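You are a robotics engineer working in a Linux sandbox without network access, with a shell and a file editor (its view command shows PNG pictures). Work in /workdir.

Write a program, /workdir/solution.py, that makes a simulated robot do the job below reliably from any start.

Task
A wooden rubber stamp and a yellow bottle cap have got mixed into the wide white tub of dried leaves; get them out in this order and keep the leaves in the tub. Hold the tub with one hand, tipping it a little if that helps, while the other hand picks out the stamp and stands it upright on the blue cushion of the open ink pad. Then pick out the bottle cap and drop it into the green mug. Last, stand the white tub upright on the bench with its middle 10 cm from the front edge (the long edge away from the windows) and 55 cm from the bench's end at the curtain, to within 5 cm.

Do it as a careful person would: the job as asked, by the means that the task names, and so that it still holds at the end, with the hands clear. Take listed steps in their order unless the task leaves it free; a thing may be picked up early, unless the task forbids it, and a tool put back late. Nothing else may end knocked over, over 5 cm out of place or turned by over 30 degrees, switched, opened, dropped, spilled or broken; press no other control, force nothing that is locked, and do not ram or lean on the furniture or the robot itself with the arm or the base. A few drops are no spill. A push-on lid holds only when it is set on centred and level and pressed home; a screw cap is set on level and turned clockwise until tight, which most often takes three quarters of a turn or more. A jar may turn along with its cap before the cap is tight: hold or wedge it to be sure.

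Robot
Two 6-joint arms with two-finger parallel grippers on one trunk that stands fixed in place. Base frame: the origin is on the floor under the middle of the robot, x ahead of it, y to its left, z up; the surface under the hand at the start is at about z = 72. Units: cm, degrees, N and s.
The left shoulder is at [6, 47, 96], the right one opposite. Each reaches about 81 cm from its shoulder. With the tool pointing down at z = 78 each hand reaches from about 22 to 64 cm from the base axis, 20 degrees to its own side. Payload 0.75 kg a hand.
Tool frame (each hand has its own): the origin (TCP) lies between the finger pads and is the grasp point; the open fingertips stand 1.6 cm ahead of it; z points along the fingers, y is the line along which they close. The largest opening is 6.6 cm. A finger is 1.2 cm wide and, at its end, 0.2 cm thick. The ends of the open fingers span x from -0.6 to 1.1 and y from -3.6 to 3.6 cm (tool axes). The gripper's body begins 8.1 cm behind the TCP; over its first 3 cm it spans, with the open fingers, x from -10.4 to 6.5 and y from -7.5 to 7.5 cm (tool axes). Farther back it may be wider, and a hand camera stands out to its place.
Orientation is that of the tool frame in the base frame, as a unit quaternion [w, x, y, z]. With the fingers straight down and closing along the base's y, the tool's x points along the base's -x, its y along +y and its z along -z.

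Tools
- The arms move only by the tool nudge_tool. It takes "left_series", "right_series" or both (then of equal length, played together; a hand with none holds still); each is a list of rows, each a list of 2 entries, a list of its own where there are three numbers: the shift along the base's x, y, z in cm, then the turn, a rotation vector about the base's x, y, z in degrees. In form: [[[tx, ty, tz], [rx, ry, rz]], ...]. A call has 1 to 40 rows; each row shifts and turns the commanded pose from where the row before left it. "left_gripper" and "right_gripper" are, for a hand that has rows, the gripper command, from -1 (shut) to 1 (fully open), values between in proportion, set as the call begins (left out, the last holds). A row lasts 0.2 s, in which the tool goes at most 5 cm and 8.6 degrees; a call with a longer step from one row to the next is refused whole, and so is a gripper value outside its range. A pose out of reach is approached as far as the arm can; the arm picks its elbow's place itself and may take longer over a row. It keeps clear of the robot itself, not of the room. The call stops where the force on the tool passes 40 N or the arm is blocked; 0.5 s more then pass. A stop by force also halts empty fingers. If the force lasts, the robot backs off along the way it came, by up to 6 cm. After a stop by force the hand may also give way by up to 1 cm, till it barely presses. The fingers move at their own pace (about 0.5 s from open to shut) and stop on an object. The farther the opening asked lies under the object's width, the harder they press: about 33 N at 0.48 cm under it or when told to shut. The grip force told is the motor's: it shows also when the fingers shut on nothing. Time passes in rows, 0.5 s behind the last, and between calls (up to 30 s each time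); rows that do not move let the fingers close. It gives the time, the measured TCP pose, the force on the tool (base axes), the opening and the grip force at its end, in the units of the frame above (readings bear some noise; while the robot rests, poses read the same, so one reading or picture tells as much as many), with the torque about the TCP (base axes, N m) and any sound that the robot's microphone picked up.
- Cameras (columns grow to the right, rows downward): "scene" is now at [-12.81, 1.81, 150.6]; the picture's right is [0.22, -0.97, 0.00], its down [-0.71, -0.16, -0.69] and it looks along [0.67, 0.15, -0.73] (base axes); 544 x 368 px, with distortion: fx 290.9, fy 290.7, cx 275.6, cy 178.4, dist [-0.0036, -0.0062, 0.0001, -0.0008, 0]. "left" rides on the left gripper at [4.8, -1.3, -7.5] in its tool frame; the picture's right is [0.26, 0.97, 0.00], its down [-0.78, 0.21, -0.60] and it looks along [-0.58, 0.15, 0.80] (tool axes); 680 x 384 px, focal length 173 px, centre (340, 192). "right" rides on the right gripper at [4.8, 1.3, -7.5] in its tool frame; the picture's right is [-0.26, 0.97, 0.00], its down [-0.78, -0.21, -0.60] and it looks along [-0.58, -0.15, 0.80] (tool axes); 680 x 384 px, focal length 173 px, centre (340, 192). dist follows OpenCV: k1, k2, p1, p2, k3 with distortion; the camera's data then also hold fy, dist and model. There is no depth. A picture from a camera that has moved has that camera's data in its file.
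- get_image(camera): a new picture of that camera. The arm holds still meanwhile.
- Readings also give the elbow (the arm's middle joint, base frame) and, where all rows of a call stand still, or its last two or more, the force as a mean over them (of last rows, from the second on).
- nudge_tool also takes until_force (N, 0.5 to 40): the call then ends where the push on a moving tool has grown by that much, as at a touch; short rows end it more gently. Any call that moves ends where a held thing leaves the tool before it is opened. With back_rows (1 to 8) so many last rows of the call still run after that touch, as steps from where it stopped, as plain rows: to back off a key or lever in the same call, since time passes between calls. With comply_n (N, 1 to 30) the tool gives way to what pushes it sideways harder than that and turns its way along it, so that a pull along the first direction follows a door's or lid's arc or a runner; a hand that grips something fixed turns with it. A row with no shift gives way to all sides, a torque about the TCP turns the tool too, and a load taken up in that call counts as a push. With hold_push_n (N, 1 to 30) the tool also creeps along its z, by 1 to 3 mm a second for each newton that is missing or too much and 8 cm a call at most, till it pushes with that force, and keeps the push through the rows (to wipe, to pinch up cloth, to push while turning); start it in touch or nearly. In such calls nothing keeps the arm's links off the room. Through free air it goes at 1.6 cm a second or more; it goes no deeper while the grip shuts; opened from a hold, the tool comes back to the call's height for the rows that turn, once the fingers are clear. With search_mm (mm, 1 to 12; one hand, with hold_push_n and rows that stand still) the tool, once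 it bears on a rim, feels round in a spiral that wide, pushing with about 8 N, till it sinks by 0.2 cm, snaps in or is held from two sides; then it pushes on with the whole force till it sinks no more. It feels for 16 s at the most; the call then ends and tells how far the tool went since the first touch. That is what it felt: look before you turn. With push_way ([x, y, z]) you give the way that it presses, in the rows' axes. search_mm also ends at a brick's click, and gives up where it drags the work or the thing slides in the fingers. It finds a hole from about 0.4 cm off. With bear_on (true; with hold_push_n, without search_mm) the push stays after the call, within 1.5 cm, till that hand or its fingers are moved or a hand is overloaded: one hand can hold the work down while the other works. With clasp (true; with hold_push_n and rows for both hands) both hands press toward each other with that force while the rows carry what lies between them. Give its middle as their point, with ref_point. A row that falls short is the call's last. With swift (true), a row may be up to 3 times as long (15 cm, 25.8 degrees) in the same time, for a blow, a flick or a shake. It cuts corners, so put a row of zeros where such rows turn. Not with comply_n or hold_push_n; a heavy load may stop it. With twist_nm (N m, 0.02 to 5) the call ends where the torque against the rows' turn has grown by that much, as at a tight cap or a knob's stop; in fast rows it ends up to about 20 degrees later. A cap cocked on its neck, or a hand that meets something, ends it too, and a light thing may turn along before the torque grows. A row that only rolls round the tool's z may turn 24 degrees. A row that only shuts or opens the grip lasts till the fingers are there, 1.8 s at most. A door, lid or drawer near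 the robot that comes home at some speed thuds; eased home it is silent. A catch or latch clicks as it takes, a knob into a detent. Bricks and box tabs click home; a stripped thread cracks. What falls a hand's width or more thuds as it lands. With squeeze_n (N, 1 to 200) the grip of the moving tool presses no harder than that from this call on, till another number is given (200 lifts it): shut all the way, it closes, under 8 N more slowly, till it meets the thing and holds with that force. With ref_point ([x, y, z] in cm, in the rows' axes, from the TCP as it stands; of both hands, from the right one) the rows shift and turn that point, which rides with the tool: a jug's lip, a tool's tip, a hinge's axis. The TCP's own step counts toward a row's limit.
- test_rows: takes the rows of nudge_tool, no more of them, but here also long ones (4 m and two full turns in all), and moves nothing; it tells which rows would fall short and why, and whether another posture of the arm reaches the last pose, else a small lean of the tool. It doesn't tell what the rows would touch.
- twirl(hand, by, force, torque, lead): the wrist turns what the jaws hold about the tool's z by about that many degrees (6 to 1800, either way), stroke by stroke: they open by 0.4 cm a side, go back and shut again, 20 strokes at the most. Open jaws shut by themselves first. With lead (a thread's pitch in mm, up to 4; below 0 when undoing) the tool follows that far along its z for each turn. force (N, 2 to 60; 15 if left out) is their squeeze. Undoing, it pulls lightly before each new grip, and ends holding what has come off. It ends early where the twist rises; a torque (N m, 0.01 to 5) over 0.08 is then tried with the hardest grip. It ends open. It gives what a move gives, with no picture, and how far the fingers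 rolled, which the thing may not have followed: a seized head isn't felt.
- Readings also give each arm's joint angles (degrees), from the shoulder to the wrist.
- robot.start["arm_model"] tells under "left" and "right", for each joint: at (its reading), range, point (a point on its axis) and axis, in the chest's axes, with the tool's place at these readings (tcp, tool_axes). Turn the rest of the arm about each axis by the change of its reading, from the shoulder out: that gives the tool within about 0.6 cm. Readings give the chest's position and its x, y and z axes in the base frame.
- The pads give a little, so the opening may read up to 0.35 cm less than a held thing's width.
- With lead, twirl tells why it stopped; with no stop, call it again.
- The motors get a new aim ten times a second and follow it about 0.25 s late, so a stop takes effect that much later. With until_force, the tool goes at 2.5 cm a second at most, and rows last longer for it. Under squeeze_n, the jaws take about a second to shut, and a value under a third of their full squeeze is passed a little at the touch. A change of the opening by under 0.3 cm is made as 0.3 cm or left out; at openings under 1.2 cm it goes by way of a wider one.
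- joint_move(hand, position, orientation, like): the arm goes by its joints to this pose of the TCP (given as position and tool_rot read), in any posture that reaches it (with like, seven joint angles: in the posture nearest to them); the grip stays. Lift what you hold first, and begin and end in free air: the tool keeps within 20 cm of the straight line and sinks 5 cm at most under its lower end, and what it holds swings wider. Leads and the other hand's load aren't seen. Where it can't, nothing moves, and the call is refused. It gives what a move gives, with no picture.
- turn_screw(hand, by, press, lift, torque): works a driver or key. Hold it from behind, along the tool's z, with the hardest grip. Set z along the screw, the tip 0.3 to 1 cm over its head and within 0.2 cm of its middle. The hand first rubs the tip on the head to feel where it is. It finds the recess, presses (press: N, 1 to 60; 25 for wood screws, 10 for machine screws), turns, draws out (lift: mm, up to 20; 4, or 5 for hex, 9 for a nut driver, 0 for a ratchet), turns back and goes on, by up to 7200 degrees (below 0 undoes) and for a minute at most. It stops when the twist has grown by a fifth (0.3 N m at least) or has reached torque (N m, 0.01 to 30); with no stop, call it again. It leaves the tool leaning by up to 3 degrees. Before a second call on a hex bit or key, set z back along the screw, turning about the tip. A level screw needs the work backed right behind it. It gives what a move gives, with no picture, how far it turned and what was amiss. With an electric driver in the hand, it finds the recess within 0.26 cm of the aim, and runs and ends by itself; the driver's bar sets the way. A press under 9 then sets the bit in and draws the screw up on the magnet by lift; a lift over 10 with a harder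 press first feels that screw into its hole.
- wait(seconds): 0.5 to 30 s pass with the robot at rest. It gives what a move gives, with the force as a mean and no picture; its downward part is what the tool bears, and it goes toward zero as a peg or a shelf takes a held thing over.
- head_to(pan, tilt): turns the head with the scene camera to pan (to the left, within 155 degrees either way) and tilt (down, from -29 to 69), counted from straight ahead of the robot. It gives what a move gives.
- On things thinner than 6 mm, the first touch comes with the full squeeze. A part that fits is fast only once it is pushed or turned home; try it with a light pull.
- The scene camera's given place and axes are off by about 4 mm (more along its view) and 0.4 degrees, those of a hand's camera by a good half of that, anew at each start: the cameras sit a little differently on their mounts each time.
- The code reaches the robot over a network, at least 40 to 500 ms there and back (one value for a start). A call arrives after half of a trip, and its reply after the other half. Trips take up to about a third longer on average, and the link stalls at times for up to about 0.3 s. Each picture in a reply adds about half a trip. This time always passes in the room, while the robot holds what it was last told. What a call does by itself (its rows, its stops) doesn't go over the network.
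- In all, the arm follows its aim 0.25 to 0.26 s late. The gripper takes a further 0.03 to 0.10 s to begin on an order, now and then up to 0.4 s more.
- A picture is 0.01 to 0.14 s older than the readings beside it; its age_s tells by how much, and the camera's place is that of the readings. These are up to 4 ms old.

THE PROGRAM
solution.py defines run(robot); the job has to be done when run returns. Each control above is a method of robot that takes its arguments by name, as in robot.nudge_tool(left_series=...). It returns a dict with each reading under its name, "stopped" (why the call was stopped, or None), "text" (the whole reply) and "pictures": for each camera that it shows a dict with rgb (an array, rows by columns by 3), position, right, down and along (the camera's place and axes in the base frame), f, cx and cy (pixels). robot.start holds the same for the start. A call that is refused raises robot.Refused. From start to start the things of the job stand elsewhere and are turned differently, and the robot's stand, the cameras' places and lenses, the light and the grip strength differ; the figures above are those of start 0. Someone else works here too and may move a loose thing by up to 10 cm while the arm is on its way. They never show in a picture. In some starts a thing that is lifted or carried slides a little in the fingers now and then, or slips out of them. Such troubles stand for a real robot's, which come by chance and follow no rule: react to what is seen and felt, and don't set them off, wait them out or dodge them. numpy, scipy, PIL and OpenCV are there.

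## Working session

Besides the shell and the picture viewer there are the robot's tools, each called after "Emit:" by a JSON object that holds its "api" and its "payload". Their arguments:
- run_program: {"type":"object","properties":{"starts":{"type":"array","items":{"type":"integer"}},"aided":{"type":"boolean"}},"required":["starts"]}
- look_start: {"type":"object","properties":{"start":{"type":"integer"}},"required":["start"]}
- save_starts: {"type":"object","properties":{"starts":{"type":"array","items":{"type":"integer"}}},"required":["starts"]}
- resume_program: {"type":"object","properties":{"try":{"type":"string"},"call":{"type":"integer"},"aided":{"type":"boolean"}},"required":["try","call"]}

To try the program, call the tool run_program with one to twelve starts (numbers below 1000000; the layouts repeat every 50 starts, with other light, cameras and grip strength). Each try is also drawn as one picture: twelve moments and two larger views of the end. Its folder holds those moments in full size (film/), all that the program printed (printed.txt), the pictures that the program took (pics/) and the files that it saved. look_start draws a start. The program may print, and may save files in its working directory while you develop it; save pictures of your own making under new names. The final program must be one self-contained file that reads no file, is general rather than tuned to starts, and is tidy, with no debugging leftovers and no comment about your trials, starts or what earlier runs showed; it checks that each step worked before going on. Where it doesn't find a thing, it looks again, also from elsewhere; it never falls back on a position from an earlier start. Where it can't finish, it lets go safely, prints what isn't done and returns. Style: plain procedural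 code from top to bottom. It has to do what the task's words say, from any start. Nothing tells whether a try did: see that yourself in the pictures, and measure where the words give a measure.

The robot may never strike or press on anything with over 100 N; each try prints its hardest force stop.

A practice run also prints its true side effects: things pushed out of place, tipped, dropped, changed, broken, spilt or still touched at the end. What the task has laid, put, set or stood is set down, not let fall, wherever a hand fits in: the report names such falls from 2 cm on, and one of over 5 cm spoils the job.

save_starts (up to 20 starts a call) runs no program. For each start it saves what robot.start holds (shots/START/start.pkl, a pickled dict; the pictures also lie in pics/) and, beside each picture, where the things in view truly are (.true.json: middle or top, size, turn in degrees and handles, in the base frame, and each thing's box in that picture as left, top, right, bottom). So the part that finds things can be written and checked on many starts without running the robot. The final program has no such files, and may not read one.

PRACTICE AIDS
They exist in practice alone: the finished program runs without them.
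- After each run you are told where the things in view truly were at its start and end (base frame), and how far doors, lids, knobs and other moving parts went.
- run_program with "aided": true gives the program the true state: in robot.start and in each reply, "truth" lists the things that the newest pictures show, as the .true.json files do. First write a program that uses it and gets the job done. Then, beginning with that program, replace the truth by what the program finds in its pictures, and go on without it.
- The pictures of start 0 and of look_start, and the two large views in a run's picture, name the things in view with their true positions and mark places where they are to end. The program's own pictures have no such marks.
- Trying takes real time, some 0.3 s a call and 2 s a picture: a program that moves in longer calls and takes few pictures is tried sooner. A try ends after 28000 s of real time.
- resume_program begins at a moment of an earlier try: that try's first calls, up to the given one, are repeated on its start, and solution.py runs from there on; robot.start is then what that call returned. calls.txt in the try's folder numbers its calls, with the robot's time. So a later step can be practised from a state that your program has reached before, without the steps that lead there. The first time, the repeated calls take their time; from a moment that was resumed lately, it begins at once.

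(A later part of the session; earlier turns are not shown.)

```bash
cd /workdir && cat src/50_looking.py
```

```text
# ----------------------------------------------------------------------------------- looking

def take_view(job, camera):
    picture = job.robot.get_image(camera=camera)['pictures'][camera]
    job.pictures.append(picture)  #D
    if camera == 'scene':
        return view_of(picture)
    tool = pose_now(job, camera)
    view = view_of(picture, tool @ inverse(read_pose(job, camera)))
    view.fingers = [apply(inverse(view.camera) @ tool, finger_points(opening_of(job, camera), [side]))
                    for side in (-1, 1)]
    return view


def learn_offsets(job, hand, seen, expected, doubt):
    """Correct the joint readings by a level thing of known height that the hand's camera saw.

    This is a Kalman step; `doubt` tells how well the thing's place, height and tilt are known.
    Gives the change of the hand's pose.
    """
    joints, before = joints_now(job, hand), pose_now(job, hand)
    tried = tool_pose(hand, joints + np.vstack([np.zeros(6), np.eye(6)])) @ inverse(before) @ seen
    values = np.hstack([place_of(tried), np.degrees(tried[:, :2, 2])])
    slopes, error = (values[1:] - values[0]).T, np.r_[expected, 0, 0] - values[0]
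    drift = 0.15 + 0.012 * abs(joints - job.learnt_at[hand]) * (JOINT_DOUBT / 2)
    spread = job.spread[hand] + np.diag(drift ** 2)
    total = slopes @ spread @ slopes.T + np.diag(np.array(doubt)[[0, 0, 1, 2, 2]] ** 2)
    if error[:2] @ np.linalg.solve(total[:2, :2], error[:2]) > 12:   # the thing has been moved
        total[:2, :2] += 100 * np.eye(2)
    gain = spread @ slopes.T @ np.linalg.inv(total)
    job.offset[hand] = job.offset[hand] + gain @ error
    job.spread[hand], job.learnt_at[hand] = spread - gain @ slopes @ spread, joints
    note(job, '      learn', hand, 'err', error, 'offs', job.offset[hand])  #D
    return pose_now(job, hand) @ inverse(before)


def update(job, name, pose):
    """Note where a thing stands now, level and turned as before; gives how far it has moved."""
    old = getattr(job, name)
    step = (place_of(pose) - place_of(old)) * (1, 1, 0)
    new = at(step) @ old
    if name == 'pad':
        new = new @ turn('z', wrap(yaw_of(pose) - yaw_of(old), 180))
    for thing in ('stamp', 'cap'):
        if name == 'tub' and in_tub(job, getattr(job, thing)):
            setattr(job, thing, at(step) @ getattr(job, thing))
    setattr(job, name, new)
    return norm(step)


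def see(job, hand, name):
    """Take a view with a hand's camera and find the tub, the pad or the mug in it.

    The view tells where the thing was found, if it was, and how far it had moved.
    """
    view, expected = take_view(job, hand), place_of(getattr(job, name))
    for span in (3, 12):
        pose, share = find_outline(view, name, expected, span, by_hand=True)
        note(job, '   see', hand, name, 'pic', len(job.pictures) - 1, place_of(pose) - expected, 'share', share)  #D
        if share >= 0.37:
            doubt = {'tub': (0.25, 0.05, 0.4), 'pad': (0.8, 0.15, 2.0), 'mug': (0.8, 0.2, 2.0)}[name]
            change = learn_offsets(job, hand, pose, expected, doubt)
            view.camera, view.found = change @ view.camera, change @ pose
            view.moved = update(job, name, view.found)
            draw(job, view, [apply(view.found, OUTLINES[name][1][0])], name)  #D
            break
    else:  #D
        draw(job, view, [], 'no ' + name)  #D
    return view


def survey(job, camera='scene'):
    """Look for the tub, the pad and the mug, near their last places first; gives the view."""
    view = take_view(job, camera)
    view.names = []
    for name in OUTLINES:
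        old = getattr(job, name)
        areas = [] if old is None else [(place_of(old), 13, 0.5)]
        for around, span, enough in areas + [((41, 0), (21, 50), 0.25 if name == 'pad' and not areas else 0.55)]:
            pose, share = find_outline(view, name, np.array(around), span, camera != 'scene')
            note(job, 'survey', name, place_of(pose), 'share', share)  #D
            if share >= enough:
                view.names.append(name)
                break
        pose = shift(*place_of(pose)[:2], BENCH + OUTLINES[name][2]) @ turn('z', yaw_of(pose))
        if name not in view.names or areas and norm(place_of(pose) - place_of(old)) < 1.8:
            continue
        if name == 'pad':
            job.pad = with_lid(view, pose)
        elif name == 'mug':
            job.mug = with_handle(view, pose)
        elif old is None:
            job.tub = pose
        else:
            update(job, name, pose)
    draw(job, view, [apply(getattr(job, n), OUTLINES[n][1][0]) for n in view.names], 'survey')  #D
    return view


def find_things(job, wanted):
    """With both hands out of the way, look until the wanted things have been seen.

    Gives the scene camera's last view.
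    """
    for hand in HANDS:
        park(job, hand)
    missing = set(wanted)
    for pan in (0, 15, -15):
        job.state = job.robot.head_to(pan=pan, tilt=52)
        view = survey(job)
        missing -= set(view.names)
        if not missing:
            return view
    for hand in HANDS:
        travel(job, hand, plan_view(job, hand, np.array([33, 15 * SIDE[hand], BENCH]), 24))
        missing -= set(survey(job, hand).names)
        park(job, hand)
        if not missing:
            return view
    raise Unfinished('the ' + ' and the '.join(sorted(missing)) + ' could not be found')


def look_at(job, hand, name, distance, steep=20):
    """Bring a hand's camera over the tub, the pad or the mug, and find it; gives the view."""
    for attempt in range(4):
        target = place_of(getattr(job, name))
        travel(job, hand, plan_view(job, hand, target, distance + 3 * (attempt // 2), steep))
        view = see(job, hand, name)
        if view.moved < 2.5:
            return view
        if view.found is None and attempt > 0:
            park(job, hand)
        survey(job)
    raise Unfinished('the ' + name + ' was not found from close by')


def brightness(view):
    return cv2.GaussianBlur(view.rgb[..., 0].astype(np.float32), (0, 0), 0.7)


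def find_end(job, view):
    """The y of the bench's end at the curtain, where the floor shows beyond it."""
    x, y, _ = place_of(job.tub)
    xs, ys = np.arange(x - 22, x + 8, 0.5), np.arange(y + 30, y + 80, 0.25)
    for pan in (15, 30, 45):
        end, votes = first_step(top_view(view, brightness(view), xs, ys, BENCH), ys)
        note(job, 'end', end, votes)  #D
        if votes >= 10:
            return end
        job.state = job.robot.head_to(pan=pan, tilt=52)
        view = take_view(job, 'scene')
        job.state = job.robot.head_to(pan=0, tilt=52)
    raise Unfinished("the bench's end was not found")


def find_front(job):
    """The x of the bench's front edge, measured in a hand's view that also shows the tub."""
    for hand, back in (('left', 7), ('right', 7), ('left', 12), ('right', 3)):
        park(job, OTHER[hand])
        set_fingers(job, hand, RIM_OPENING)
        travel(job, hand, shift(-back, 0, 0) @ at(place_of(job.tub)) @ pointing(-80 * SIDE[hand], 12)
               @ shift(-2.5, 0, -11))
        view = see(job, hand, 'tub')
        x, y, _ = place_of(job.tub)
        xs, ys = np.arange(x - 7, x - 40, -0.25), np.arange(y - 25, y + 25, 0.5)
        front, votes = first_step(top_view(view, brightness(view), xs, ys, BENCH).T, xs)
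        note(job, 'front', front, votes)  #D
        draw(job, view, [] if front is None else [np.array([[front, v, BENCH] for v in ys[::2]])], 'front')  #D
        if view.found is not None and votes >= 10:
            return front
    raise Unfinished("the bench's front edge was not found")


def ground_under(job, x, y):
    """The height of what a small thing rests on at a spot."""
    in_the_tub = np.hypot(x - job.tub[0, 3], y - job.tub[1, 3]) < TUB_RADIUS
    on_the_pad = (abs(place_of(inverse(job.pad) @ shift(x, y, 0))[..., :2]) < (5.5, 3.6)).all(-1)
    return BENCH + TUB_FLOOR * in_the_tub + CUSHION_HEIGHT * on_the_pad


def lying_cap(job, x, y):
    """The cap's pose at a spot: flat, but near the tub's wall it rides up and leans inward."""
    out = np.stack([x, y], -1) - place_of(job.tub)[:2]
    radius = norm(out) * (norm(out) < TUB_RADIUS)
    rise, lean = (np.interp(radius, (2.5, 3.1, 3.9), values) for values in ((0, 0.9, 1.7), (0, 45, 72)))
    return (shift(x, y, ground_under(job, x, y) + CAP_HEIGHT / 2 + rise)
            @ turn('z', azimuth(out)) @ turn('y', -lean))


def fallen_stamp(job, x, y, heading, tilt, spin, gap):
    """The pose of a stamp that lies or leans with its middle over a spot and a gap below it."""
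    pose = turn('z', heading) @ turn('y', tilt) @ turn('z', spin) @ shift(0, 0, 2.5)
    lowest = np.minimum(apply(pose, STAMP_POINTS)[..., 2].min(-1), pose[..., 2, 3] - KNOB_RADIUS)
    return shift(x, y, ground_under(job, x, y) + gap - lowest) @ pose


def nearest_thing(job, spot):
    return min(OUTLINES, key=lambda name: norm((place_of(getattr(job, name)) - spot)[:2]))


def find_cap(job, hand, view, spot):
    """The cap's middle near a spot, as a level pose, or None."""
    fit = fit_solid([view], 'cap', lambda x, y: lying_cap(job, spot[0] + x, spot[1] + y), (4, 4))
    note(job, '   cap', place_of(fit.pose), 'from tub', place_of(fit.pose)[:2] - place_of(job.tub)[:2], 'share', fit.share, 'score', fit.score)  #D
    draw(job, view, [apply(fit.pose, part) for part in CAP_PARTS], 'cap', True)  #D
    return at(place_of(fit.pose)) if fit.share > 0.4 else None


def find_stamp(job, hand, view, spot):
    """The stamp's pose near a spot, or None. One that seems to have fallen is seen from two sides."""
    def standing(x, y, yaw):
        x, y = spot[0] + x, spot[1] + y
        return shift(x, y, ground_under(job, x, y) + KNOB_HEIGHT) @ turn('z', yaw)

    def fallen(x, y, heading, tilt, spin, gap):
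        return fallen_stamp(job, spot[0] + x, spot[1] + y, heading, tilt + 55, spin, gap + 0.3)

    views = [view]
    for second in (False, True):
        if second:
            travel(job, hand, plan_view(job, hand, np.r_[spot[:2], BENCH + 4], 13, steep=30, apart=12))
            views.append(see(job, hand, nearest_thing(job, spot)))
        fit = fit_solid(views, 'stamp', standing, (3.5, 3.5, 90), 1500)
        other = fit_solid(views, 'stamp', fallen, (3.5, 3.5, 180, 45, 90, 0.3), 6000)
        note(job, '   stamp up', place_of(fit.pose), yaw_of(fit.pose), 'share', fit.share, 'score', fit.score, '| fallen', place_of(other.pose), tilt_of(other.pose), other.share, other.score)  #D
        upright = fit.score > 0.8 * other.score
        fit = fit if upright else other
        draw(job, views[-1], [apply(fit.pose, part) for part in STAMP_PARTS], 'stamp', True)  #D
        if upright or fit.share < 0.5:
            break
    return fit.pose if fit.share > 0.5 else None


def inspect(job, hand, name, spot):
    """Look from above for the stamp or the cap near a spot; gives its pose or None."""
    park(job, OTHER[hand])
    near = nearest_thing(job, spot)
    if near != 'mug' and norm((place_of(getattr(job, near)) - spot)[:2]) < TUB_RADIUS:
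        spot = (spot - place_of(getattr(job, near))) * (near == 'pad')
        view = look_at(job, hand, near, 10 if near == 'tub' else 13)
        spot = spot + place_of(getattr(job, near))
    else:
        travel(job, hand, plan_view(job, hand, np.r_[spot[:2], BENCH + 4], 13))
        view = see(job, hand, near)
        spot = patches(view, SOLIDS[name][0], np.r_[spot[:2], BENCH + 2], 5, 1.5)[0][0]
    return {'stamp': find_stamp, 'cap': find_cap}[name](job, hand, view, spot)


def locate(job, hand, name):
    """Find the stamp or the cap where it was last, or else wherever the bench shows its colour."""
    last = getattr(job, name)
    pose = None if last is None else inspect(job, hand, name, place_of(last))
    if pose is None:
        setattr(job, name, None)
        view, middle = find_things(job, ['tub']), np.array([job.front + 15, 0, BENCH + 1.5])
        found = patches(view, SOLIDS[name][0], middle, (14, 52), 1.0, count=3)
        note(job, 'patches', name, found)  #D
        for spot in [spot for spot, amount in found if amount > 0.12] + [place_of(job.tub)]:
            pose = inspect(job, hand if spot[1] * SIDE[hand] > -10 else OTHER[hand], name, spot)
            if pose is not None:
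                break
    setattr(job, name, pose)
    return pose is not None


def refit(job, hand, name):
    """Correct the place of the stamp or the cap from close by; False if it is not where it was."""
    planned = place_of(getattr(job, name))
    view = see(job, hand, nearest_thing(job, planned))
    old = getattr(job, name)

    def pose_for(x, y, z):
        level = shift(x, y, 0) @ old if name == 'stamp' else lying_cap(job, old[0, 3] + x, old[1, 3] + y)
        return shift(0, 0, z) @ level

    fit = fit_solid([view], name, pose_for, (2.5, 2.5, 1 if view.found is None else 0.2), prior=10)
    note(job, '   refit', name, place_of(fit.pose) - place_of(old), 'share', fit.share)  #D
    draw(job, view, [apply(fit.pose, part) for part in SOLIDS[name][1]], name, True)  #D
    if fit.share < 0.42 or norm(place_of(fit.pose) - planned) > 3.5:
        return False
    setattr(job, name, at(place_of(fit.pose) - place_of(old)) @ old)
    return True
```

```bash
cd /workdir && cat src/60_task.py src/70_debug.py
```

```text
# ----------------------------------------------------------------------------------- the tub

def take_hold(job, hand, grip):
    """Pinch the tub's wall; False if the tub is elsewhere than planned for, or was missed."""
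    planned = place_of(job.tub)
    park(job, OTHER[hand])
    set_fingers(job, hand, RIM_OPENING)
    survey(job)
    if norm(place_of(job.tub) - planned) > 2.5:
        return False
    travel(job, hand, plan_glance(job, hand, job.tub @ rim_grip(*grip), 'tub', 5))
    if see(job, hand, 'tub').found is None or norm(place_of(job.tub) - planned) > 2.5:
        return False
    if not travel(job, hand, job.tub @ rim_grip(*grip, 3.5)):
        return False
    see(job, hand, 'tub')
    if norm(place_of(job.tub) - planned) > 2.5:
        return False
    job.holder, job.grip = hand, grip
    if move(job, hand, job.tub @ rim_grip(*grip), pace=1.2):
        note(job, '   pinch', grip, 'off', place_of(inverse(job.tub @ rim_grip(*grip)) @ pose_now(job, hand)))  #D
        for opening in (2.2, 1.5, 0):   # shutting in one go would jolt the leaves
            set_fingers(job, hand, opening)
        if 0.12 < opening_of(job, hand) < 1.5:
            see_only(job, hand)  #D
            return True
    let_go_of_tub(job)
    return False


def let_go_of_tub(job):
    hand, job.holder = job.holder, None
    if hand is not None:
        set_fingers(job, hand, RIM_OPENING)
        raised = pose_now(job, hand) @ inverse(rim_grip(*job.grip)) @ rim_grip(*job.grip, 6)
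        move(job, hand, raised, corrections=0)
        park(job, hand)


def carry_tub(job, end, yaw=None):
    """Carry the tub just above the bench to a spot and set it down there."""
    plan = min((plan_carry(job, hand, end, yaw) for hand in HANDS), key=lambda plan: plan.price)
    note(job, 'carry', plan)  #D
    hand = plan.hand
    if not take_hold(job, hand, plan.grip):
        return
    start, held, lift = job.tub, rim_grip(*plan.grip), shift(0, 0, 0.9)
    tubs = tub_path(start, plan.end, plan.yaw, plan.bow, np.linspace(0, 1, 13))
    if move(job, hand, lift @ start @ held, pace=0.6, corrections=1) and sweep(job, hand, lift @ tubs @ held):
        see_only(job, hand)  #D
        move(job, hand, tubs[-1] @ held, pace=0.5, corrections=1)
    note(job, '   width', opening_of(job, hand))  #D
    now = pose_now(job, hand) @ inverse(held)
    moved = shift(*place_of(now)[:2], place_of(start)[2]) @ turn('z', yaw_of(now)) @ inverse(start)
    for name in [name for name in SOLIDS if in_tub(job, getattr(job, name))] + ['tub']:
        setattr(job, name, moved @ getattr(job, name))
    let_go_of_tub(job)
    survey(job)


# ------------------------------------------------------------------- taking the stamp or the cap

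def prepare(job, hand, name, planner, with_hold, attempt):
    """Plan to take a thing and have the other hand hold the tub, if that is asked for.

    Gives the plan, or None if the tub was first moved to a handier place or nothing could be done.
    """
    plan = planner(job, hand, with_hold, False)
    note(job, 'plan', name, with_hold, plan.price, plan.best)  #D
    if in_tub(job, getattr(job, name)) and plan.price > min(1.7 + attempt, PRICE_LIMIT - 1):
        better = planner(job, hand, with_hold, True)
        note(job, 'plan moved', name, better.price, better.best)  #D
        if better.price < min(plan.price - 0.8, PRICE_LIMIT):
            carry_tub(job, place_of(better.tub)[:2], better.yaw)
            return None
    if plan.price > PRICE_LIMIT or with_hold and not take_hold(job, OTHER[hand], plan.grip):
        return None
    return plan


def pick(job, hand, name, planner, plan, squeeze):
    """Go to the stamp or the cap along the fingers, correcting by sight, and grip it.

    The grasp is planned anew after the first look. Gives that plan, or None if nothing was gripped.
    """
    set_fingers(job, hand, plan.opening)
    if not (travel(job, hand, getattr(job, name) @ plan.grasp @ shift(0, 0, -8)) and refit(job, hand, name)):
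        return None
    plan = planner(job, hand, False, False)
    note(job, 'replan', name, plan.price, plan.best)  #D
    if plan.price > PRICE_LIMIT:
        return None
    if travel(job, hand, getattr(job, name) @ plan.grasp @ shift(0, 0, -4.5)) and refit(job, hand, name):
        target = getattr(job, name) @ plan.grasp
        arrived = move(job, hand, target, pace=1.0)
        arrived = arrived and norm(place_of(pose_now(job, hand)) - place_of(target)) < 1.2
        note(job, '   gap', between_hands(hand, pose_now(job, hand), plan.opening, pose_now(job, OTHER[hand]), 0.9), 'off', place_of(inverse(target) @ pose_now(job, hand)))  #D
        see_only(job, hand)  #D
        if arrived and set_fingers(job, hand, 0, squeeze) > 1:
            job.taken_at = pose_now(job, hand)
            return plan
        set_fingers(job, hand, plan.opening)
    move(job, hand, pose_now(job, hand) @ shift(0, 0, -7), corrections=0)
    return None


def holds(job, hand):
    """Whether a hand still has what it took; the fingers shut when that slips out."""
    if opening_of(job, hand) < 1:
        note(job, 'LOST', hand)  #D
        see_only(job, hand)  #D
        job.load[hand] = NOTHING
    return len(job.load[hand]) > 0


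def release(job, hand, opening):
    set_fingers(job, hand, opening)
    job.load[hand] = NOTHING
    move(job, hand, pose_now(job, hand) @ shift(0, 0, -7), corrections=0)


# --------------------------------------------------------------------------------- the stamp

def grasp_in_hand(job, hand, grasp):
    """Measure how the stamp hangs in the hand; gives the tool's pose in the stamp's frame."""
    tool, view = pose_now(job, hand), take_view(job, hand)
    fit = fit_solid([view], 'stamp', lambda x, y, z, *angles: tool @ shift(x, y, z) @ twist(*angles)
                    @ inverse(grasp), (1.2, 0.3, 1.2, 15, 30, 15), 1500, prior=25)
    note(job, '   in hand', place_of(inverse(tool) @ fit.pose @ grasp), rotation_between(np.eye(4), inverse(tool) @ fit.pose @ grasp), fit.share, 'width', opening_of(job, hand))  #D
    draw(job, view, [apply(fit.pose, part) for part in STAMP_PARTS], 'in hand', True)  #D
    return inverse(fit.pose) @ tool if fit.share > 0.55 else grasp


def stand_stamp(job, hand, grasp):
    """Lift the stamp, tip the leaves off it, take it to the cushion, set it down and let go."""
    among_leaves = in_tub(job, job.stamp)
    job.stamp, job.load[hand] = None, apply(inverse(grasp), STAMP_POINTS)
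    move(job, hand, shift(0, 0, STAMP_LIFT + 0.5) @ pose_now(job, hand), pace=1.2, tolerance=0.7)
    if among_leaves and holds(job, hand):
        poses = plan_tipping(job, hand, grasp)
        if sweep(job, hand, poses):
            job.state = job.robot.wait(seconds=0.7)
            see_only(job, hand)  #D
            sweep(job, hand, poses[::-1])
    for attempt in range(4):
        if not holds(job, hand):
            return
        place = plan_placing(job, hand, grasp)
        travel(job, hand, plan_glance(job, hand, job.pad @ place @ grasp, 'pad', 4 + attempt))
        if see(job, hand, 'pad').moved < 3:
            break
        survey(job)
    travel(job, hand, shift(0, 0, 3) @ job.pad @ place @ grasp)
    for height in (1.2, -0.4):
        if not holds(job, hand):
            return
        grasp = grasp_in_hand(job, hand, grasp)
        move(job, hand, shift(0, 0, height) @ job.pad @ place @ grasp, pace=1.0, corrections=1)
    job.stamp = pose_now(job, hand) @ inverse(grasp)
    release(job, hand, FULL_OPENING)


def stands_on_cushion(job):
    corners = apply(inverse(job.pad) @ job.stamp, STAMP_PARTS[0])
    note(job, 'RESULT stamp', place_of(inverse(job.pad) @ job.stamp), wrap(yaw_of(job.stamp) - yaw_of(job.pad), 180), tilt_of(job.stamp))  #D
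    return tilt_of(job.stamp) < 1 and (abs(corners[:, :2]) < np.array(CUSHION_SIZE) / 2 + 0.2).all()


def put_stamp(job):
    hand = 'left' if place_of(job.pad)[1] > place_of(job.mug)[1] else 'right'
    for attempt in range(12):
        if not locate(job, hand, 'stamp'):
            raise Unfinished('the stamp was not found')
        if stands_on_cushion(job):
            return
        with_hold = in_tub(job, job.stamp) and attempt < 8
        plan = prepare(job, hand, 'stamp', plan_stamp, with_hold, attempt)
        plan = plan and pick(job, hand, 'stamp', plan_stamp, plan, squeeze=200)
        if plan:
            stand_stamp(job, hand, plan.grasp)
        let_go_of_tub(job)
    raise Unfinished('the stamp could not be stood on the cushion')


# ----------------------------------------------------------------------------------- the cap

def drop_cap(job, hand):
    """Lift the cap, take it just over the mug's mouth and let go; False if it slipped out before."""
    job.cap, job.load[hand] = None, np.vstack([circle(CAP_RADIUS + 0.3, z, 8) for z in (0.8, 2)])
    move(job, hand, pose_now(job, hand) @ shift(0, 0, -8), pace=1.5, corrections=0)
    see_only(job, hand)  #D
    for attempt in range(3):
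        if not holds(job, hand):
            return False
        look_at(job, hand, 'mug', 9)
        load = apply(pose_now(job, hand), job.load[hand])
        step = place_of(job.mug) - (*load.mean(0)[:2], load[:, 2].min() - 0.8)
        move(job, hand, at(step) @ pose_now(job, hand), pace=1.2)
        if see(job, hand, 'mug').moved < 1.2:
            break
    held = holds(job, hand)
    release(job, hand, CAP_OPENING + 0.6)
    return held


def cap_in_mug(job, hand):
    view = look_at(job, hand, 'mug', 7, steep=4)
    amount = patches(view, 'shaded yellow', np.r_[place_of(job.mug)[:2], BENCH + 1.8], 3, 0.8)[0][1]
    note(job, 'RESULT cap in mug', amount)  #D
    return amount > 0.1


def put_cap(job):
    hand = 'left' if place_of(job.mug)[1] > place_of(job.pad)[1] else 'right'
    job.cap = job.tub
    for attempt in range(12):
        if not locate(job, hand, 'cap'):
            if cap_in_mug(job, hand):
                return
            raise Unfinished('the cap was not found')
        with_hold = in_tub(job, job.cap) and attempt < 5
        plan = prepare(job, hand, 'cap', plan_cap, with_hold, attempt)
        plan = plan and pick(job, hand, 'cap', plan_cap, plan, squeeze=15)
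        dropped = plan and drop_cap(job, hand)
        let_go_of_tub(job)
        if dropped and cap_in_mug(job, hand):
            return
    raise Unfinished('the cap could not be taken')


# ----------------------------------------------------------------------------------- the job

def put_tub(job):
    for attempt in range(6):
        find_things(job, ['tub'])
        note(job, 'RESULT tub', place_of(job.tub)[:2] - job.goal, 'goal', job.goal)  #D
        if attempt > 0 and norm(place_of(job.tub)[:2] - job.goal) < 2.5:
            return
        carry_tub(job, job.goal)
    raise Unfinished('the tub does not stand at its place')


def clear_hands(job):
    """Put back what a hand still holds, let go of the tub and take both hands away."""
    for hand in HANDS:
        if len(job.load[hand]) and holds(job, hand):
            travel(job, hand, shift(0, 0, STAMP_LIFT) @ job.taken_at)
            move(job, hand, job.taken_at, pace=1.0)
            release(job, hand, CAP_OPENING)
    let_go_of_tub(job)
    for hand in HANDS:
        park(job, hand)


def run(robot):
    job = SimpleNamespace(robot=robot, state=robot.start, holder=None, grip=None, taken_at=None,
                          tub=None, pad=None, mug=None, stamp=None, cap=None, front=None, goal=None,
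                          load={hand: NOTHING for hand in HANDS},
                          offset={hand: np.zeros(6) for hand in HANDS},
                          lag={hand: np.zeros(6) for hand in HANDS},
                          spread={hand: np.diag(JOINT_DOUBT ** 2) for hand in HANDS})
    job.learnt_at = {hand: joints_now(job, hand) for hand in HANDS}
    job.eye = {hand: view_of(robot.start['pictures'][hand], inverse(read_pose(job, hand))) for hand in HANDS}
    job.pictures, job.drawn, job.moves = [], [], []  #D
    job.commanded = {hand: read_pose(job, hand) for hand in HANDS}  #D
    setup_debug(job)  #D
    steps = [('stand the stamp on the cushion', put_stamp), ('drop the cap into the mug', put_cap),
             ('stand the tub at its place', put_tub), ('check that the stamp still stands', put_stamp)]
    try:
        end = find_end(job, find_things(job, OUTLINES))
        job.stamp = shift(0, 0, 1) @ job.tub
        job.front = find_front(job)
        job.goal = np.array([job.front + GOAL_FROM_FRONT, end - GOAL_FROM_END])
        while steps:
            steps[0][1](job)
            steps.pop(0)
        print('Done: the stamp is on the cushion, the cap in the mug and the tub at its place.')
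    except (Unfinished, robot.Refused) as trouble:
        print(f'Stopped, since {trouble}. Not done: ' + '; '.join(what for what, _ in steps) + '.')
    except Exception:  #D
        import traceback; traceback.print_exc(file=__import__('sys').stdout)  #D
    clear_hands(job)
    dump(job)  #D
#D{
import pickle
def fmt(a):
    if isinstance(a, (np.ndarray, list, tuple)):
        return '[' + ' '.join(fmt(v) for v in a) + ']'
    if isinstance(a, (float, np.floating)):
        return '%.2f' % a if abs(a) < 10 else '%.1f' % a
    if isinstance(a, SimpleNamespace):
        return ' '.join(k + '=' + fmt(v) for k, v in vars(a).items())
    return str(a)
LINES = []
def note(job, *a, level=1):
    LINES.append('%5.1f ' % job.state['time_s'] + ' '.join(fmt(v) for v in a))
def draw(job, view, sets, label, hull=False):
    again = job.drawn and job.drawn[-1][0] == len(job.pictures)
    im = job.drawn.pop()[1] if again else view.rgb.copy()
    for pts in sets:
        u = np.int32(np.clip(project(view, pts), -999, 1999) * 16)
        if hull:
            cv2.polylines(im, [cv2.convexHull(u)], True, (0, 255, 255), 1, cv2.LINE_AA, 4)
        else:
            for p in u: cv2.circle(im, (int(p[0]), int(p[1])), 12, (255, 0, 0), -1, cv2.LINE_AA, 4)
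    cv2.putText(im, '%d %s' % (len(job.pictures) - 1, label), (4, 355 if again else 378 if len(im) > 370 else 364), 0, 0.7, (255, 255, 0), 2)
    job.drawn.append((len(job.pictures), im))
def see_only(job, cam):
    draw(job, take_view(job, cam), [], cam)
def track(job, hand, rows):
    P = job.commanded[hand].copy()
    for t, r in rows:
        P[:3, 3] += t
        P[:3, :3] = Rotation.from_rotvec(r, degrees=True).as_matrix() @ P[:3, :3]
    job.commanded[hand] = read_pose(job, hand) if job.state['stopped'] else P
SABOTAGE = False
def setup_debug(job):
    job.rng = np.random.default_rng(int(abs(job.state['left_position'][0] * 1000 + job.state['right_position'][2] * 77000)))
    job.drop_at = {'left': job.rng.uniform(3, 75), 'right': job.rng.uniform(3, 22)} if SABOTAGE else {}
def sabotage(job, hand, rows):
    if hand not in job.drop_at or not len(job.load[hand]): return False
    n = int(job.drop_at[hand]); job.drop_at[hand] -= len(rows)
    if n >= len(rows): return False
    del job.drop_at[hand]
    job.robot.nudge_tool(**{hand + '_series': rows[:max(n, 1)]})
    job.state = job.robot.nudge_tool(**{hand + '_series': [[[0, 0, 0], [0, 0, 0]]] * 3, hand + '_gripper': 0.4})
    set_fingers(job, hand, 0)
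    note(job, 'SABOTAGE', hand, place_of(pose_now(job, hand)))
    job.lag[hand] = np.zeros(6)
    return True
def dump(job):
    open('log.txt', 'w').write('\n'.join(LINES) + '\n')
    pickle.dump(dict(pictures=job.pictures, drawn=job.drawn, moves=job.moves), open('log.pkl', 'wb'))
    print('time', job.state['time_s'], 'pictures', len(job.pictures))
#D}
```

Emit:
{"api": "run_program", "payload": {"starts": [10,11,12,18,19,20]}}

```text
start 10: the program ran to its end; ended at 417 s after 221 calls; force stops 0; side effects: none; picture: runs/023_start10/film.png
truly, at the start (base frame, cm): leaf tub middle [39.6, -3.9, 74.8], turned -90.0 degrees; rubber stamp middle [40.6, -3.7, 76.3], turned -89.0 degrees; pad top [23.3, 12.0, 73.4], turned -63.0 degrees; lid middle [37.3, -4.0, 73.0], turned -90.0 degrees; mug middle [24.5, -19.5, 76.7], turned -96.0 degrees; packing bench top [53.5, -16.0, 72.0], turned -90.0 degrees; ink pad middle [26.5, 13.6, 72.8], turned -63.0 degrees; unsealed tea bag middle [54.9, 16.3, 72.5], its own corners [[57.1, 20.3, 72.6], [51.7, 19.6, 72.6], [52.7, 12.6, 72.5], [58.1, 13.4, 72.5]], 100% lying open; crimping iron jaw middle [55.1, 0.7, 73.5], turned to 16.0 degrees (shut 16.0, open 0.0); mini crimping iron middle [58.2, -1.2, 73.5], turned 93.0 degrees
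truly, at the end (base frame, cm): leaf tub middle [28.6, -5.5, 74.8], turned -134.0 degrees; rubber stamp middle [23.4, 11.8, 77.3], turned -62.0 degrees; pad top [23.3, 12.0, 73.4], turned -63.0 degrees; mug middle [24.5, -19.5, 76.7], turned -96.0 degrees; packing bench top [53.5, -16.0, 72.0], turned -90.0 degrees; crimping iron cord middle [60.2, -44.0, 72.9]; dried leaf middle [59.5, 39.8, 72.4], turned 15.0 degrees; leaf sack middle [67.7, -30.7, 90.8], turned -90.0 degrees; ink pad middle [26.5, 13.6, 72.8], turned -63.0 degrees; unsealed tea bag middle [54.9, 16.3, 72.5], its own corners [[57.1, 20.3, 72.6], [51.7, 19.6, 72.6], [52.7, 12.6, 72.5], [58.1, 13.4, 72.5]], 100% lying open; dried leaf middle [67.1, 40.4, 72.4], turned -28.0 degrees
truly, parts that move: crimping iron jaw turns from 16 (shut) to 0 (open) degrees: 16 at the start, 16 to 16 on the way, 16 at the end; scale lid turns from 0 (shut) to 180 (open) degrees: 180 at the start, 180 to 180 on the way, 180 at the end; scale power key slides from 0 (shut) to 2 (open) mm: -0 at the start, -0 to -0 on the way, -0 at the end; scale tare key slides from 0 (shut) to 2 (open) mm: -0 at the start, -0 to -0 on the way, -0 at the end; crimping iron switch slides from 0 (shut) to 7 (open) mm: 7 at the start, 7 to 7 on the way, 7 at the end
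Done: the stamp is on the cushion, the cap in the mug and the tub at its place.
time 417.0 pictures 58

start 11: the program ran to its end; ended at 280 s after 165 calls; force stops 0; side effects: none; picture: runs/023_start11/film.png
truly, at the start (base frame, cm): leaf tub middle [39.6, 6.1, 74.8], turned -90.0 degrees; rubber stamp middle [40.6, 6.3, 76.3], turned -89.0 degrees; pad top [40.7, 38.6, 73.4], turned 79.0 degrees; lid middle [37.3, 6.0, 73.0], turned -90.0 degrees; mug middle [44.4, -16.9, 76.7], turned -14.0 degrees; packing bench top [53.5, -6.0, 72.0], turned -90.0 degrees; leaf sack middle [67.7, -20.7, 90.8], turned -90.0 degrees; ink pad middle [37.1, 39.3, 72.8], turned 79.0 degrees; crimping iron jaw middle [55.1, 10.7, 73.5], turned to 16.0 degrees (shut 16.0, open 0.0); mini crimping iron middle [58.2, 8.8, 73.5], turned 93.0 degrees; scale lid middle [65.8, 2.3, 73.9], turned to 180.0 degrees (shut 0.0, open 180.0); unsealed tea bag middle [54.9, 26.3, 72.5], its own corners [[57.1, 30.3, 72.6], [51.7, 29.6, 72.6], [52.7, 22.7, 72.5], [58.1, 23.4, 72.5]], 100% lying open
truly, at the end (base frame, cm): leaf tub middle [28.9, 5.9, 74.8], turned -167.0 degrees; rubber stamp middle [40.5, 38.5, 77.3], turned -98.0 degrees; pad top [40.7, 38.6, 73.4], turned 79.0 degrees; mug middle [37.6, -15.1, 76.7], turned -3.0 degrees; packing bench top [53.5, -6.0, 72.0], turned -90.0 degrees; ink pad middle [37.1, 39.3, 72.8], turned 79.0 degrees; unsealed tea bag middle [54.9, 26.3, 72.5], its own corners [[57.1, 30.3, 72.6], [51.7, 29.6, 72.6], [52.7, 22.7, 72.5], [58.1, 23.4, 72.5]], 100% lying open; crimping iron cord middle [60.3, -34.0, 72.9]; leaf sack middle [67.7, -20.7, 90.8], turned -90.0 degrees; crimping iron plug middle [60.0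, -65.5, 76.4], turned -180.0 degrees
truly, parts that move: crimping iron jaw turns from 16 (shut) to 0 (open) degrees: 16 at the start, 16 to 16 on the way, 16 at the end; scale lid turns from 0 (shut) to 180 (open) degrees: 180 at the start, 180 to 180 on the way, 180 at the end; scale power key slides from 0 (shut) to 2 (open) mm: -0 at the start, -0 to -0 on the way, -0 at the end; scale tare key slides from 0 (shut) to 2 (open) mm: -0 at the start, -0 to -0 on the way, -0 at the end; crimping iron switch slides from 0 (shut) to 7 (open) mm: 7 at the start, 7 to 7 on the way, 7 at the end
Done: the stamp is on the cushion, the cap in the mug and the tub at its place.
time 279.5 pictures 45

start 12: the program ran to its end; ended at 358 s after 186 calls; force stops 0; side effects: none; picture: runs/023_start12/film.png
truly, at the start (base frame, cm): leaf tub middle [44.6, 1.1, 74.8], turned -90.0 degrees; rubber stamp middle [45.6, 1.3, 76.3], turned -89.0 degrees; pad top [34.8, 22.1, 73.4], turned 34.0 degrees; lid middle [42.3, 1.0, 73.0], turned -90.0 degrees; mug middle [49.3, -14.6, 76.7], turned -31.0 degrees; packing bench top [58.5, -11.0, 72.0], turned -90.0 degrees; ink pad middle [32.7, 25.1, 72.8], turned 34.0 degrees; crimping iron jaw middle [60.1, 5.7, 73.5], turned to 16.0 degrees (shut 16.0, open 0.0); mini crimping iron middle [63.2, 3.8, 73.5], turned 93.0 degrees; leaf sack middle [72.7, -25.7, 90.8], turned -90.0 degrees; unsealed tea bag middle [59.9, 21.3, 72.5], its own corners [[62.1, 25.3, 72.6], [56.7, 24.6, 72.6], [57.7, 17.6, 72.5], [63.1, 18.4, 72.5]], 100% lying open
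truly, at the end (base frame, cm): leaf tub middle [34.1, 1.2, 74.8], turned -2.0 degrees; rubber stamp middle [33.9, 22.6, 77.3], turned -143.0 degrees; pad top [34.7, 22.1, 73.4], turned 34.0 degrees; mug middle [49.3, -14.6, 76.7], turned -31.0 degrees; packing bench top [58.5, -11.0, 72.0], turned -90.0 degrees; ink pad middle [32.7, 25.1, 72.8], turned 34.0 degrees; crimping iron cord middle [65.2, -39.0, 72.9]; unsealed tea bag middle [59.9, 21.3, 72.5], its own corners [[62.1, 25.3, 72.6], [56.7, 24.6, 72.6], [57.7, 17.6, 72.5], [63.1, 18.4, 72.5]], 100% lying open; leaf sack middle [72.7, -25.7, 90.8], turned -90.0 degrees
truly, parts that move: crimping iron jaw turns from 16 (shut) to 0 (open) degrees: 16 at the start, 16 to 16 on the way, 16 at the end; scale lid turns from 0 (shut) to 180 (open) degrees: 180 at the start, 180 to 180 on the way, 180 at the end; crimping iron switch slides from 0 (shut) to 7 (open) mm: 7 at the start, 7 to 7 on the way, 7 at the end; scale power key slides from 0 (shut) to 2 (open) mm: -0 at the start, -0 to -0 on the way, -0 at the end; scale tare key slides from 0 (shut) to 2 (open) mm: -0 at the start, -0 to -0 on the way, -0 at the end
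Done: the stamp is on the cushion, the cap in the mug and the tub at its place.
time 358.1 pictures 50

start 18: the program ran to its end; ended at 411 s after 194 calls; force stops 0; side effects: none; picture: runs/023_start18/film.png
truly, at the start (base frame, cm): leaf tub middle [39.6, 6.1, 74.8], turned -90.0 degrees; rubber stamp middle [40.6, 6.3, 76.3], turned -89.0 degrees; pad top [33.2, 29.0, 73.4], turned 83.0 degrees; lid middle [37.3, 6.0, 73.0], turned -90.0 degrees; mug middle [41.6, -16.9, 76.7], turned 70.0 degrees; packing bench top [53.5, -6.0, 72.0], turned -90.0 degrees; ink pad middle [29.6, 29.5, 72.8], turned 83.0 degrees; unsealed tea bag middle [54.9, 26.3, 72.5], its own corners [[57.1, 30.3, 72.6], [51.7, 29.6, 72.6], [52.7, 22.7, 72.5], [58.1, 23.4, 72.5]], 100% lying open; leaf sack middle [67.7, -20.7, 90.8], turned -90.0 degrees; crimping iron jaw middle [55.1, 10.7, 73.5], turned to 16.0 degrees (shut 16.0, open 0.0); mini crimping iron middle [58.2, 8.8, 73.5], turned 93.0 degrees
truly, at the end (base frame, cm): leaf tub middle [28.7, 5.1, 74.8], turned -138.0 degrees; rubber stamp middle [33.3, 28.8, 77.3], turned -97.0 degrees; pad top [33.2, 29.0, 73.4], turned 82.0 degrees; mug middle [41.6, -16.9, 76.7], turned 71.0 degrees; packing bench top [53.5, -6.0, 72.0], turned -90.0 degrees; ink pad middle [29.6, 29.5, 72.8], turned 82.0 degrees; unsealed tea bag middle [54.9, 26.3, 72.5], its own corners [[57.1, 30.3, 72.6], [51.7, 29.6, 72.6], [52.7, 22.7, 72.5], [58.1, 23.4, 72.5]], 100% lying open; crimping iron cord middle [60.3, -34.0, 72.9]; leaf sack middle [67.7, -20.7, 90.8], turned -90.0 degrees; crimping iron plug middle [60.0, -65.5, 76.4], turned -180.0 degrees
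truly, parts that move: crimping iron jaw turns from 16 (shut) to 0 (open) degrees: 16 at the start, 16 to 16 on the way, 16 at the end; scale lid turns from 0 (shut) to 180 (open) degrees: 180 at the start, 180 to 180 on the way, 180 at the end; scale power key slides from 0 (shut) to 2 (open) mm: -0 at the start, -0 to -0 on the way, -0 at the end; scale tare key slides from 0 (shut) to 2 (open) mm: -0 at the start, -0 to -0 on the way, -0 at the end; crimping iron switch slides from 0 (shut) to 7 (open) mm: 7 at the start, 7 to 7 on the way, 7 at the end
Done: the stamp is on the cushion, the cap in the mug and the tub at its place.
time 410.6 pictures 50

start 19: the program ran to its end; ended at 428 s after 246 calls; force stops 1, the hardest at 40 N; side effects: none; picture: runs/023_start19/film.png
truly, at the start (base frame, cm): leaf tub middle [44.6, -3.9, 74.8], turned -90.0 degrees; rubber stamp middle [45.6, -3.7, 76.3], turned -89.0 degrees; pad top [38.9, 18.6, 73.4], turned -29.0 degrees; lid middle [42.3, -4.0, 73.0], turned -90.0 degrees; mug middle [35.5, -21.2, 76.7], turned -33.0 degrees; packing bench top [58.5, -16.0, 72.0], turned -90.0 degrees; ink pad middle [40.6, 21.8, 72.8], turned -29.0 degrees; unsealed tea bag middle [59.9, 16.3, 72.5], its own corners [[62.1, 20.3, 72.6], [56.7, 19.6, 72.6], [57.7, 12.6, 72.5], [63.1, 13.4, 72.5]], 100% lying open; crimping iron jaw middle [60.1, 0.7, 73.5], turned to 16.0 degrees (shut 16.0, open 0.0)
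truly, at the end (base frame, cm): leaf tub middle [35.1, -6.1, 74.8], turned -77.0 degrees; rubber stamp middle [39.3, 17.9, 77.3], turned -29.0 degrees; pad top [38.9, 18.6, 73.4], turned -29.0 degrees; mug middle [29.7, -25.8, 76.7], turned -27.0 degrees; packing bench top [58.5, -16.0, 72.0], turned -90.0 degrees; ink pad middle [40.6, 21.8, 72.8], turned -29.0 degrees; crimping iron cord middle [65.2, -44.0, 72.9]; leaf sack middle [72.7, -30.7, 90.8], turned -90.0 degrees; unsealed tea bag middle [59.9, 16.3, 72.5], its own corners [[62.1, 20.3, 72.6], [56.7, 19.6, 72.6], [57.7, 12.6, 72.5], [63.1, 13.4, 72.5]], 100% lying open
truly, parts that move: crimping iron jaw turns from 16 (shut) to 0 (open) degrees: 16 at the start, 16 to 16 on the way, 16 at the end; scale lid turns from 0 (shut) to 180 (open) degrees: 180 at the start, 180 to 180 on the way, 180 at the end; scale power key slides from 0 (shut) to 2 (open) mm: -0 at the start, -0 to -0 on the way, -0 at the end; scale tare key slides from 0 (shut) to 2 (open) mm: -0 at the start, -0 to -0 on the way, -0 at the end; crimping iron switch slides from 0 (shut) to 7 (open) mm: 7 at the start, 7 to 7 on the way, 7 at the end
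Done: the stamp is on the cushion, the cap in the mug and the tub at its place.
time 428.5 pictures 65

start 20: the program ran to its end; ended at 645 s after 300 calls; force stops 0; side effects: none; picture: runs/023_start20/film.png
truly, at the start (base frame, cm): leaf tub middle [44.6, 6.1, 74.8], turned -90.0 degrees; rubber stamp middle [45.6, 6.3, 76.3], turned -89.0 degrees; pad top [47.4, 36.8, 73.4], turned 8.0 degrees; lid middle [42.3, 6.0, 73.0], turned -90.0 degrees; mug middle [35.0, -13.7, 76.7], turned 139.0 degrees; packing bench top [58.5, -6.0, 72.0], turned -90.0 degrees; leaf sack middle [72.7, -20.7, 90.8], turned -90.0 degrees; crimping iron jaw middle [60.1, 10.7, 73.5], turned to 16.0 degrees (shut 16.0, open 0.0); mini crimping iron middle [63.2, 8.8, 73.5], turned 93.0 degrees
truly, at the end (base frame, cm): leaf tub middle [32.0, 4.1, 74.8], turned 82.0 degrees; rubber stamp middle [48.6, 36.2, 77.3], turned 10.0 degrees; pad top [47.8, 36.4, 73.4], turned 9.0 degrees; mug middle [35.0, -13.7, 76.7], turned 139.0 degrees; packing bench top [58.5, -6.0, 72.0], turned -90.0 degrees; ink pad middle [47.2, 40.0, 72.8], turned 9.0 degrees; unsealed tea bag middle [59.9, 26.3, 72.5], its own corners [[62.1, 30.3, 72.6], [56.7, 29.6, 72.6], [57.7, 22.7, 72.5], [63.1, 23.4, 72.5]], 100% lying open; dried leaf middle [57.4, 17.6, 72.4], turned 45.0 degrees; dried leaf middle [58.6, 18.8, 72.4], turned 8.0 degrees; crimping iron cord middle [65.3, -34.0, 72.9]
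truly, parts that move: crimping iron jaw turns from 16 (shut) to 0 (open) degrees: 16 at the start, 16 to 16 on the way, 16 at the end; scale lid turns from 0 (shut) to 180 (open) degrees: 180 at the start, 180 to 180 on the way, 180 at the end; scale power key slides from 0 (shut) to 2 (open) mm: -0 at the start, -0 to -0 on the way, -0 at the end; scale tare key slides from 0 (shut) to 2 (open) mm: -0 at the start, -0 to -0 on the way, -0 at the end; crimping iron switch slides from 0 (shut) to 7 (open) mm: 7 at the start, 7 to 7 on the way, 7 at the end
Done: the stamp is on the cushion, the cap in the mug and the tub at its place.
time 645.1 pictures 81
```

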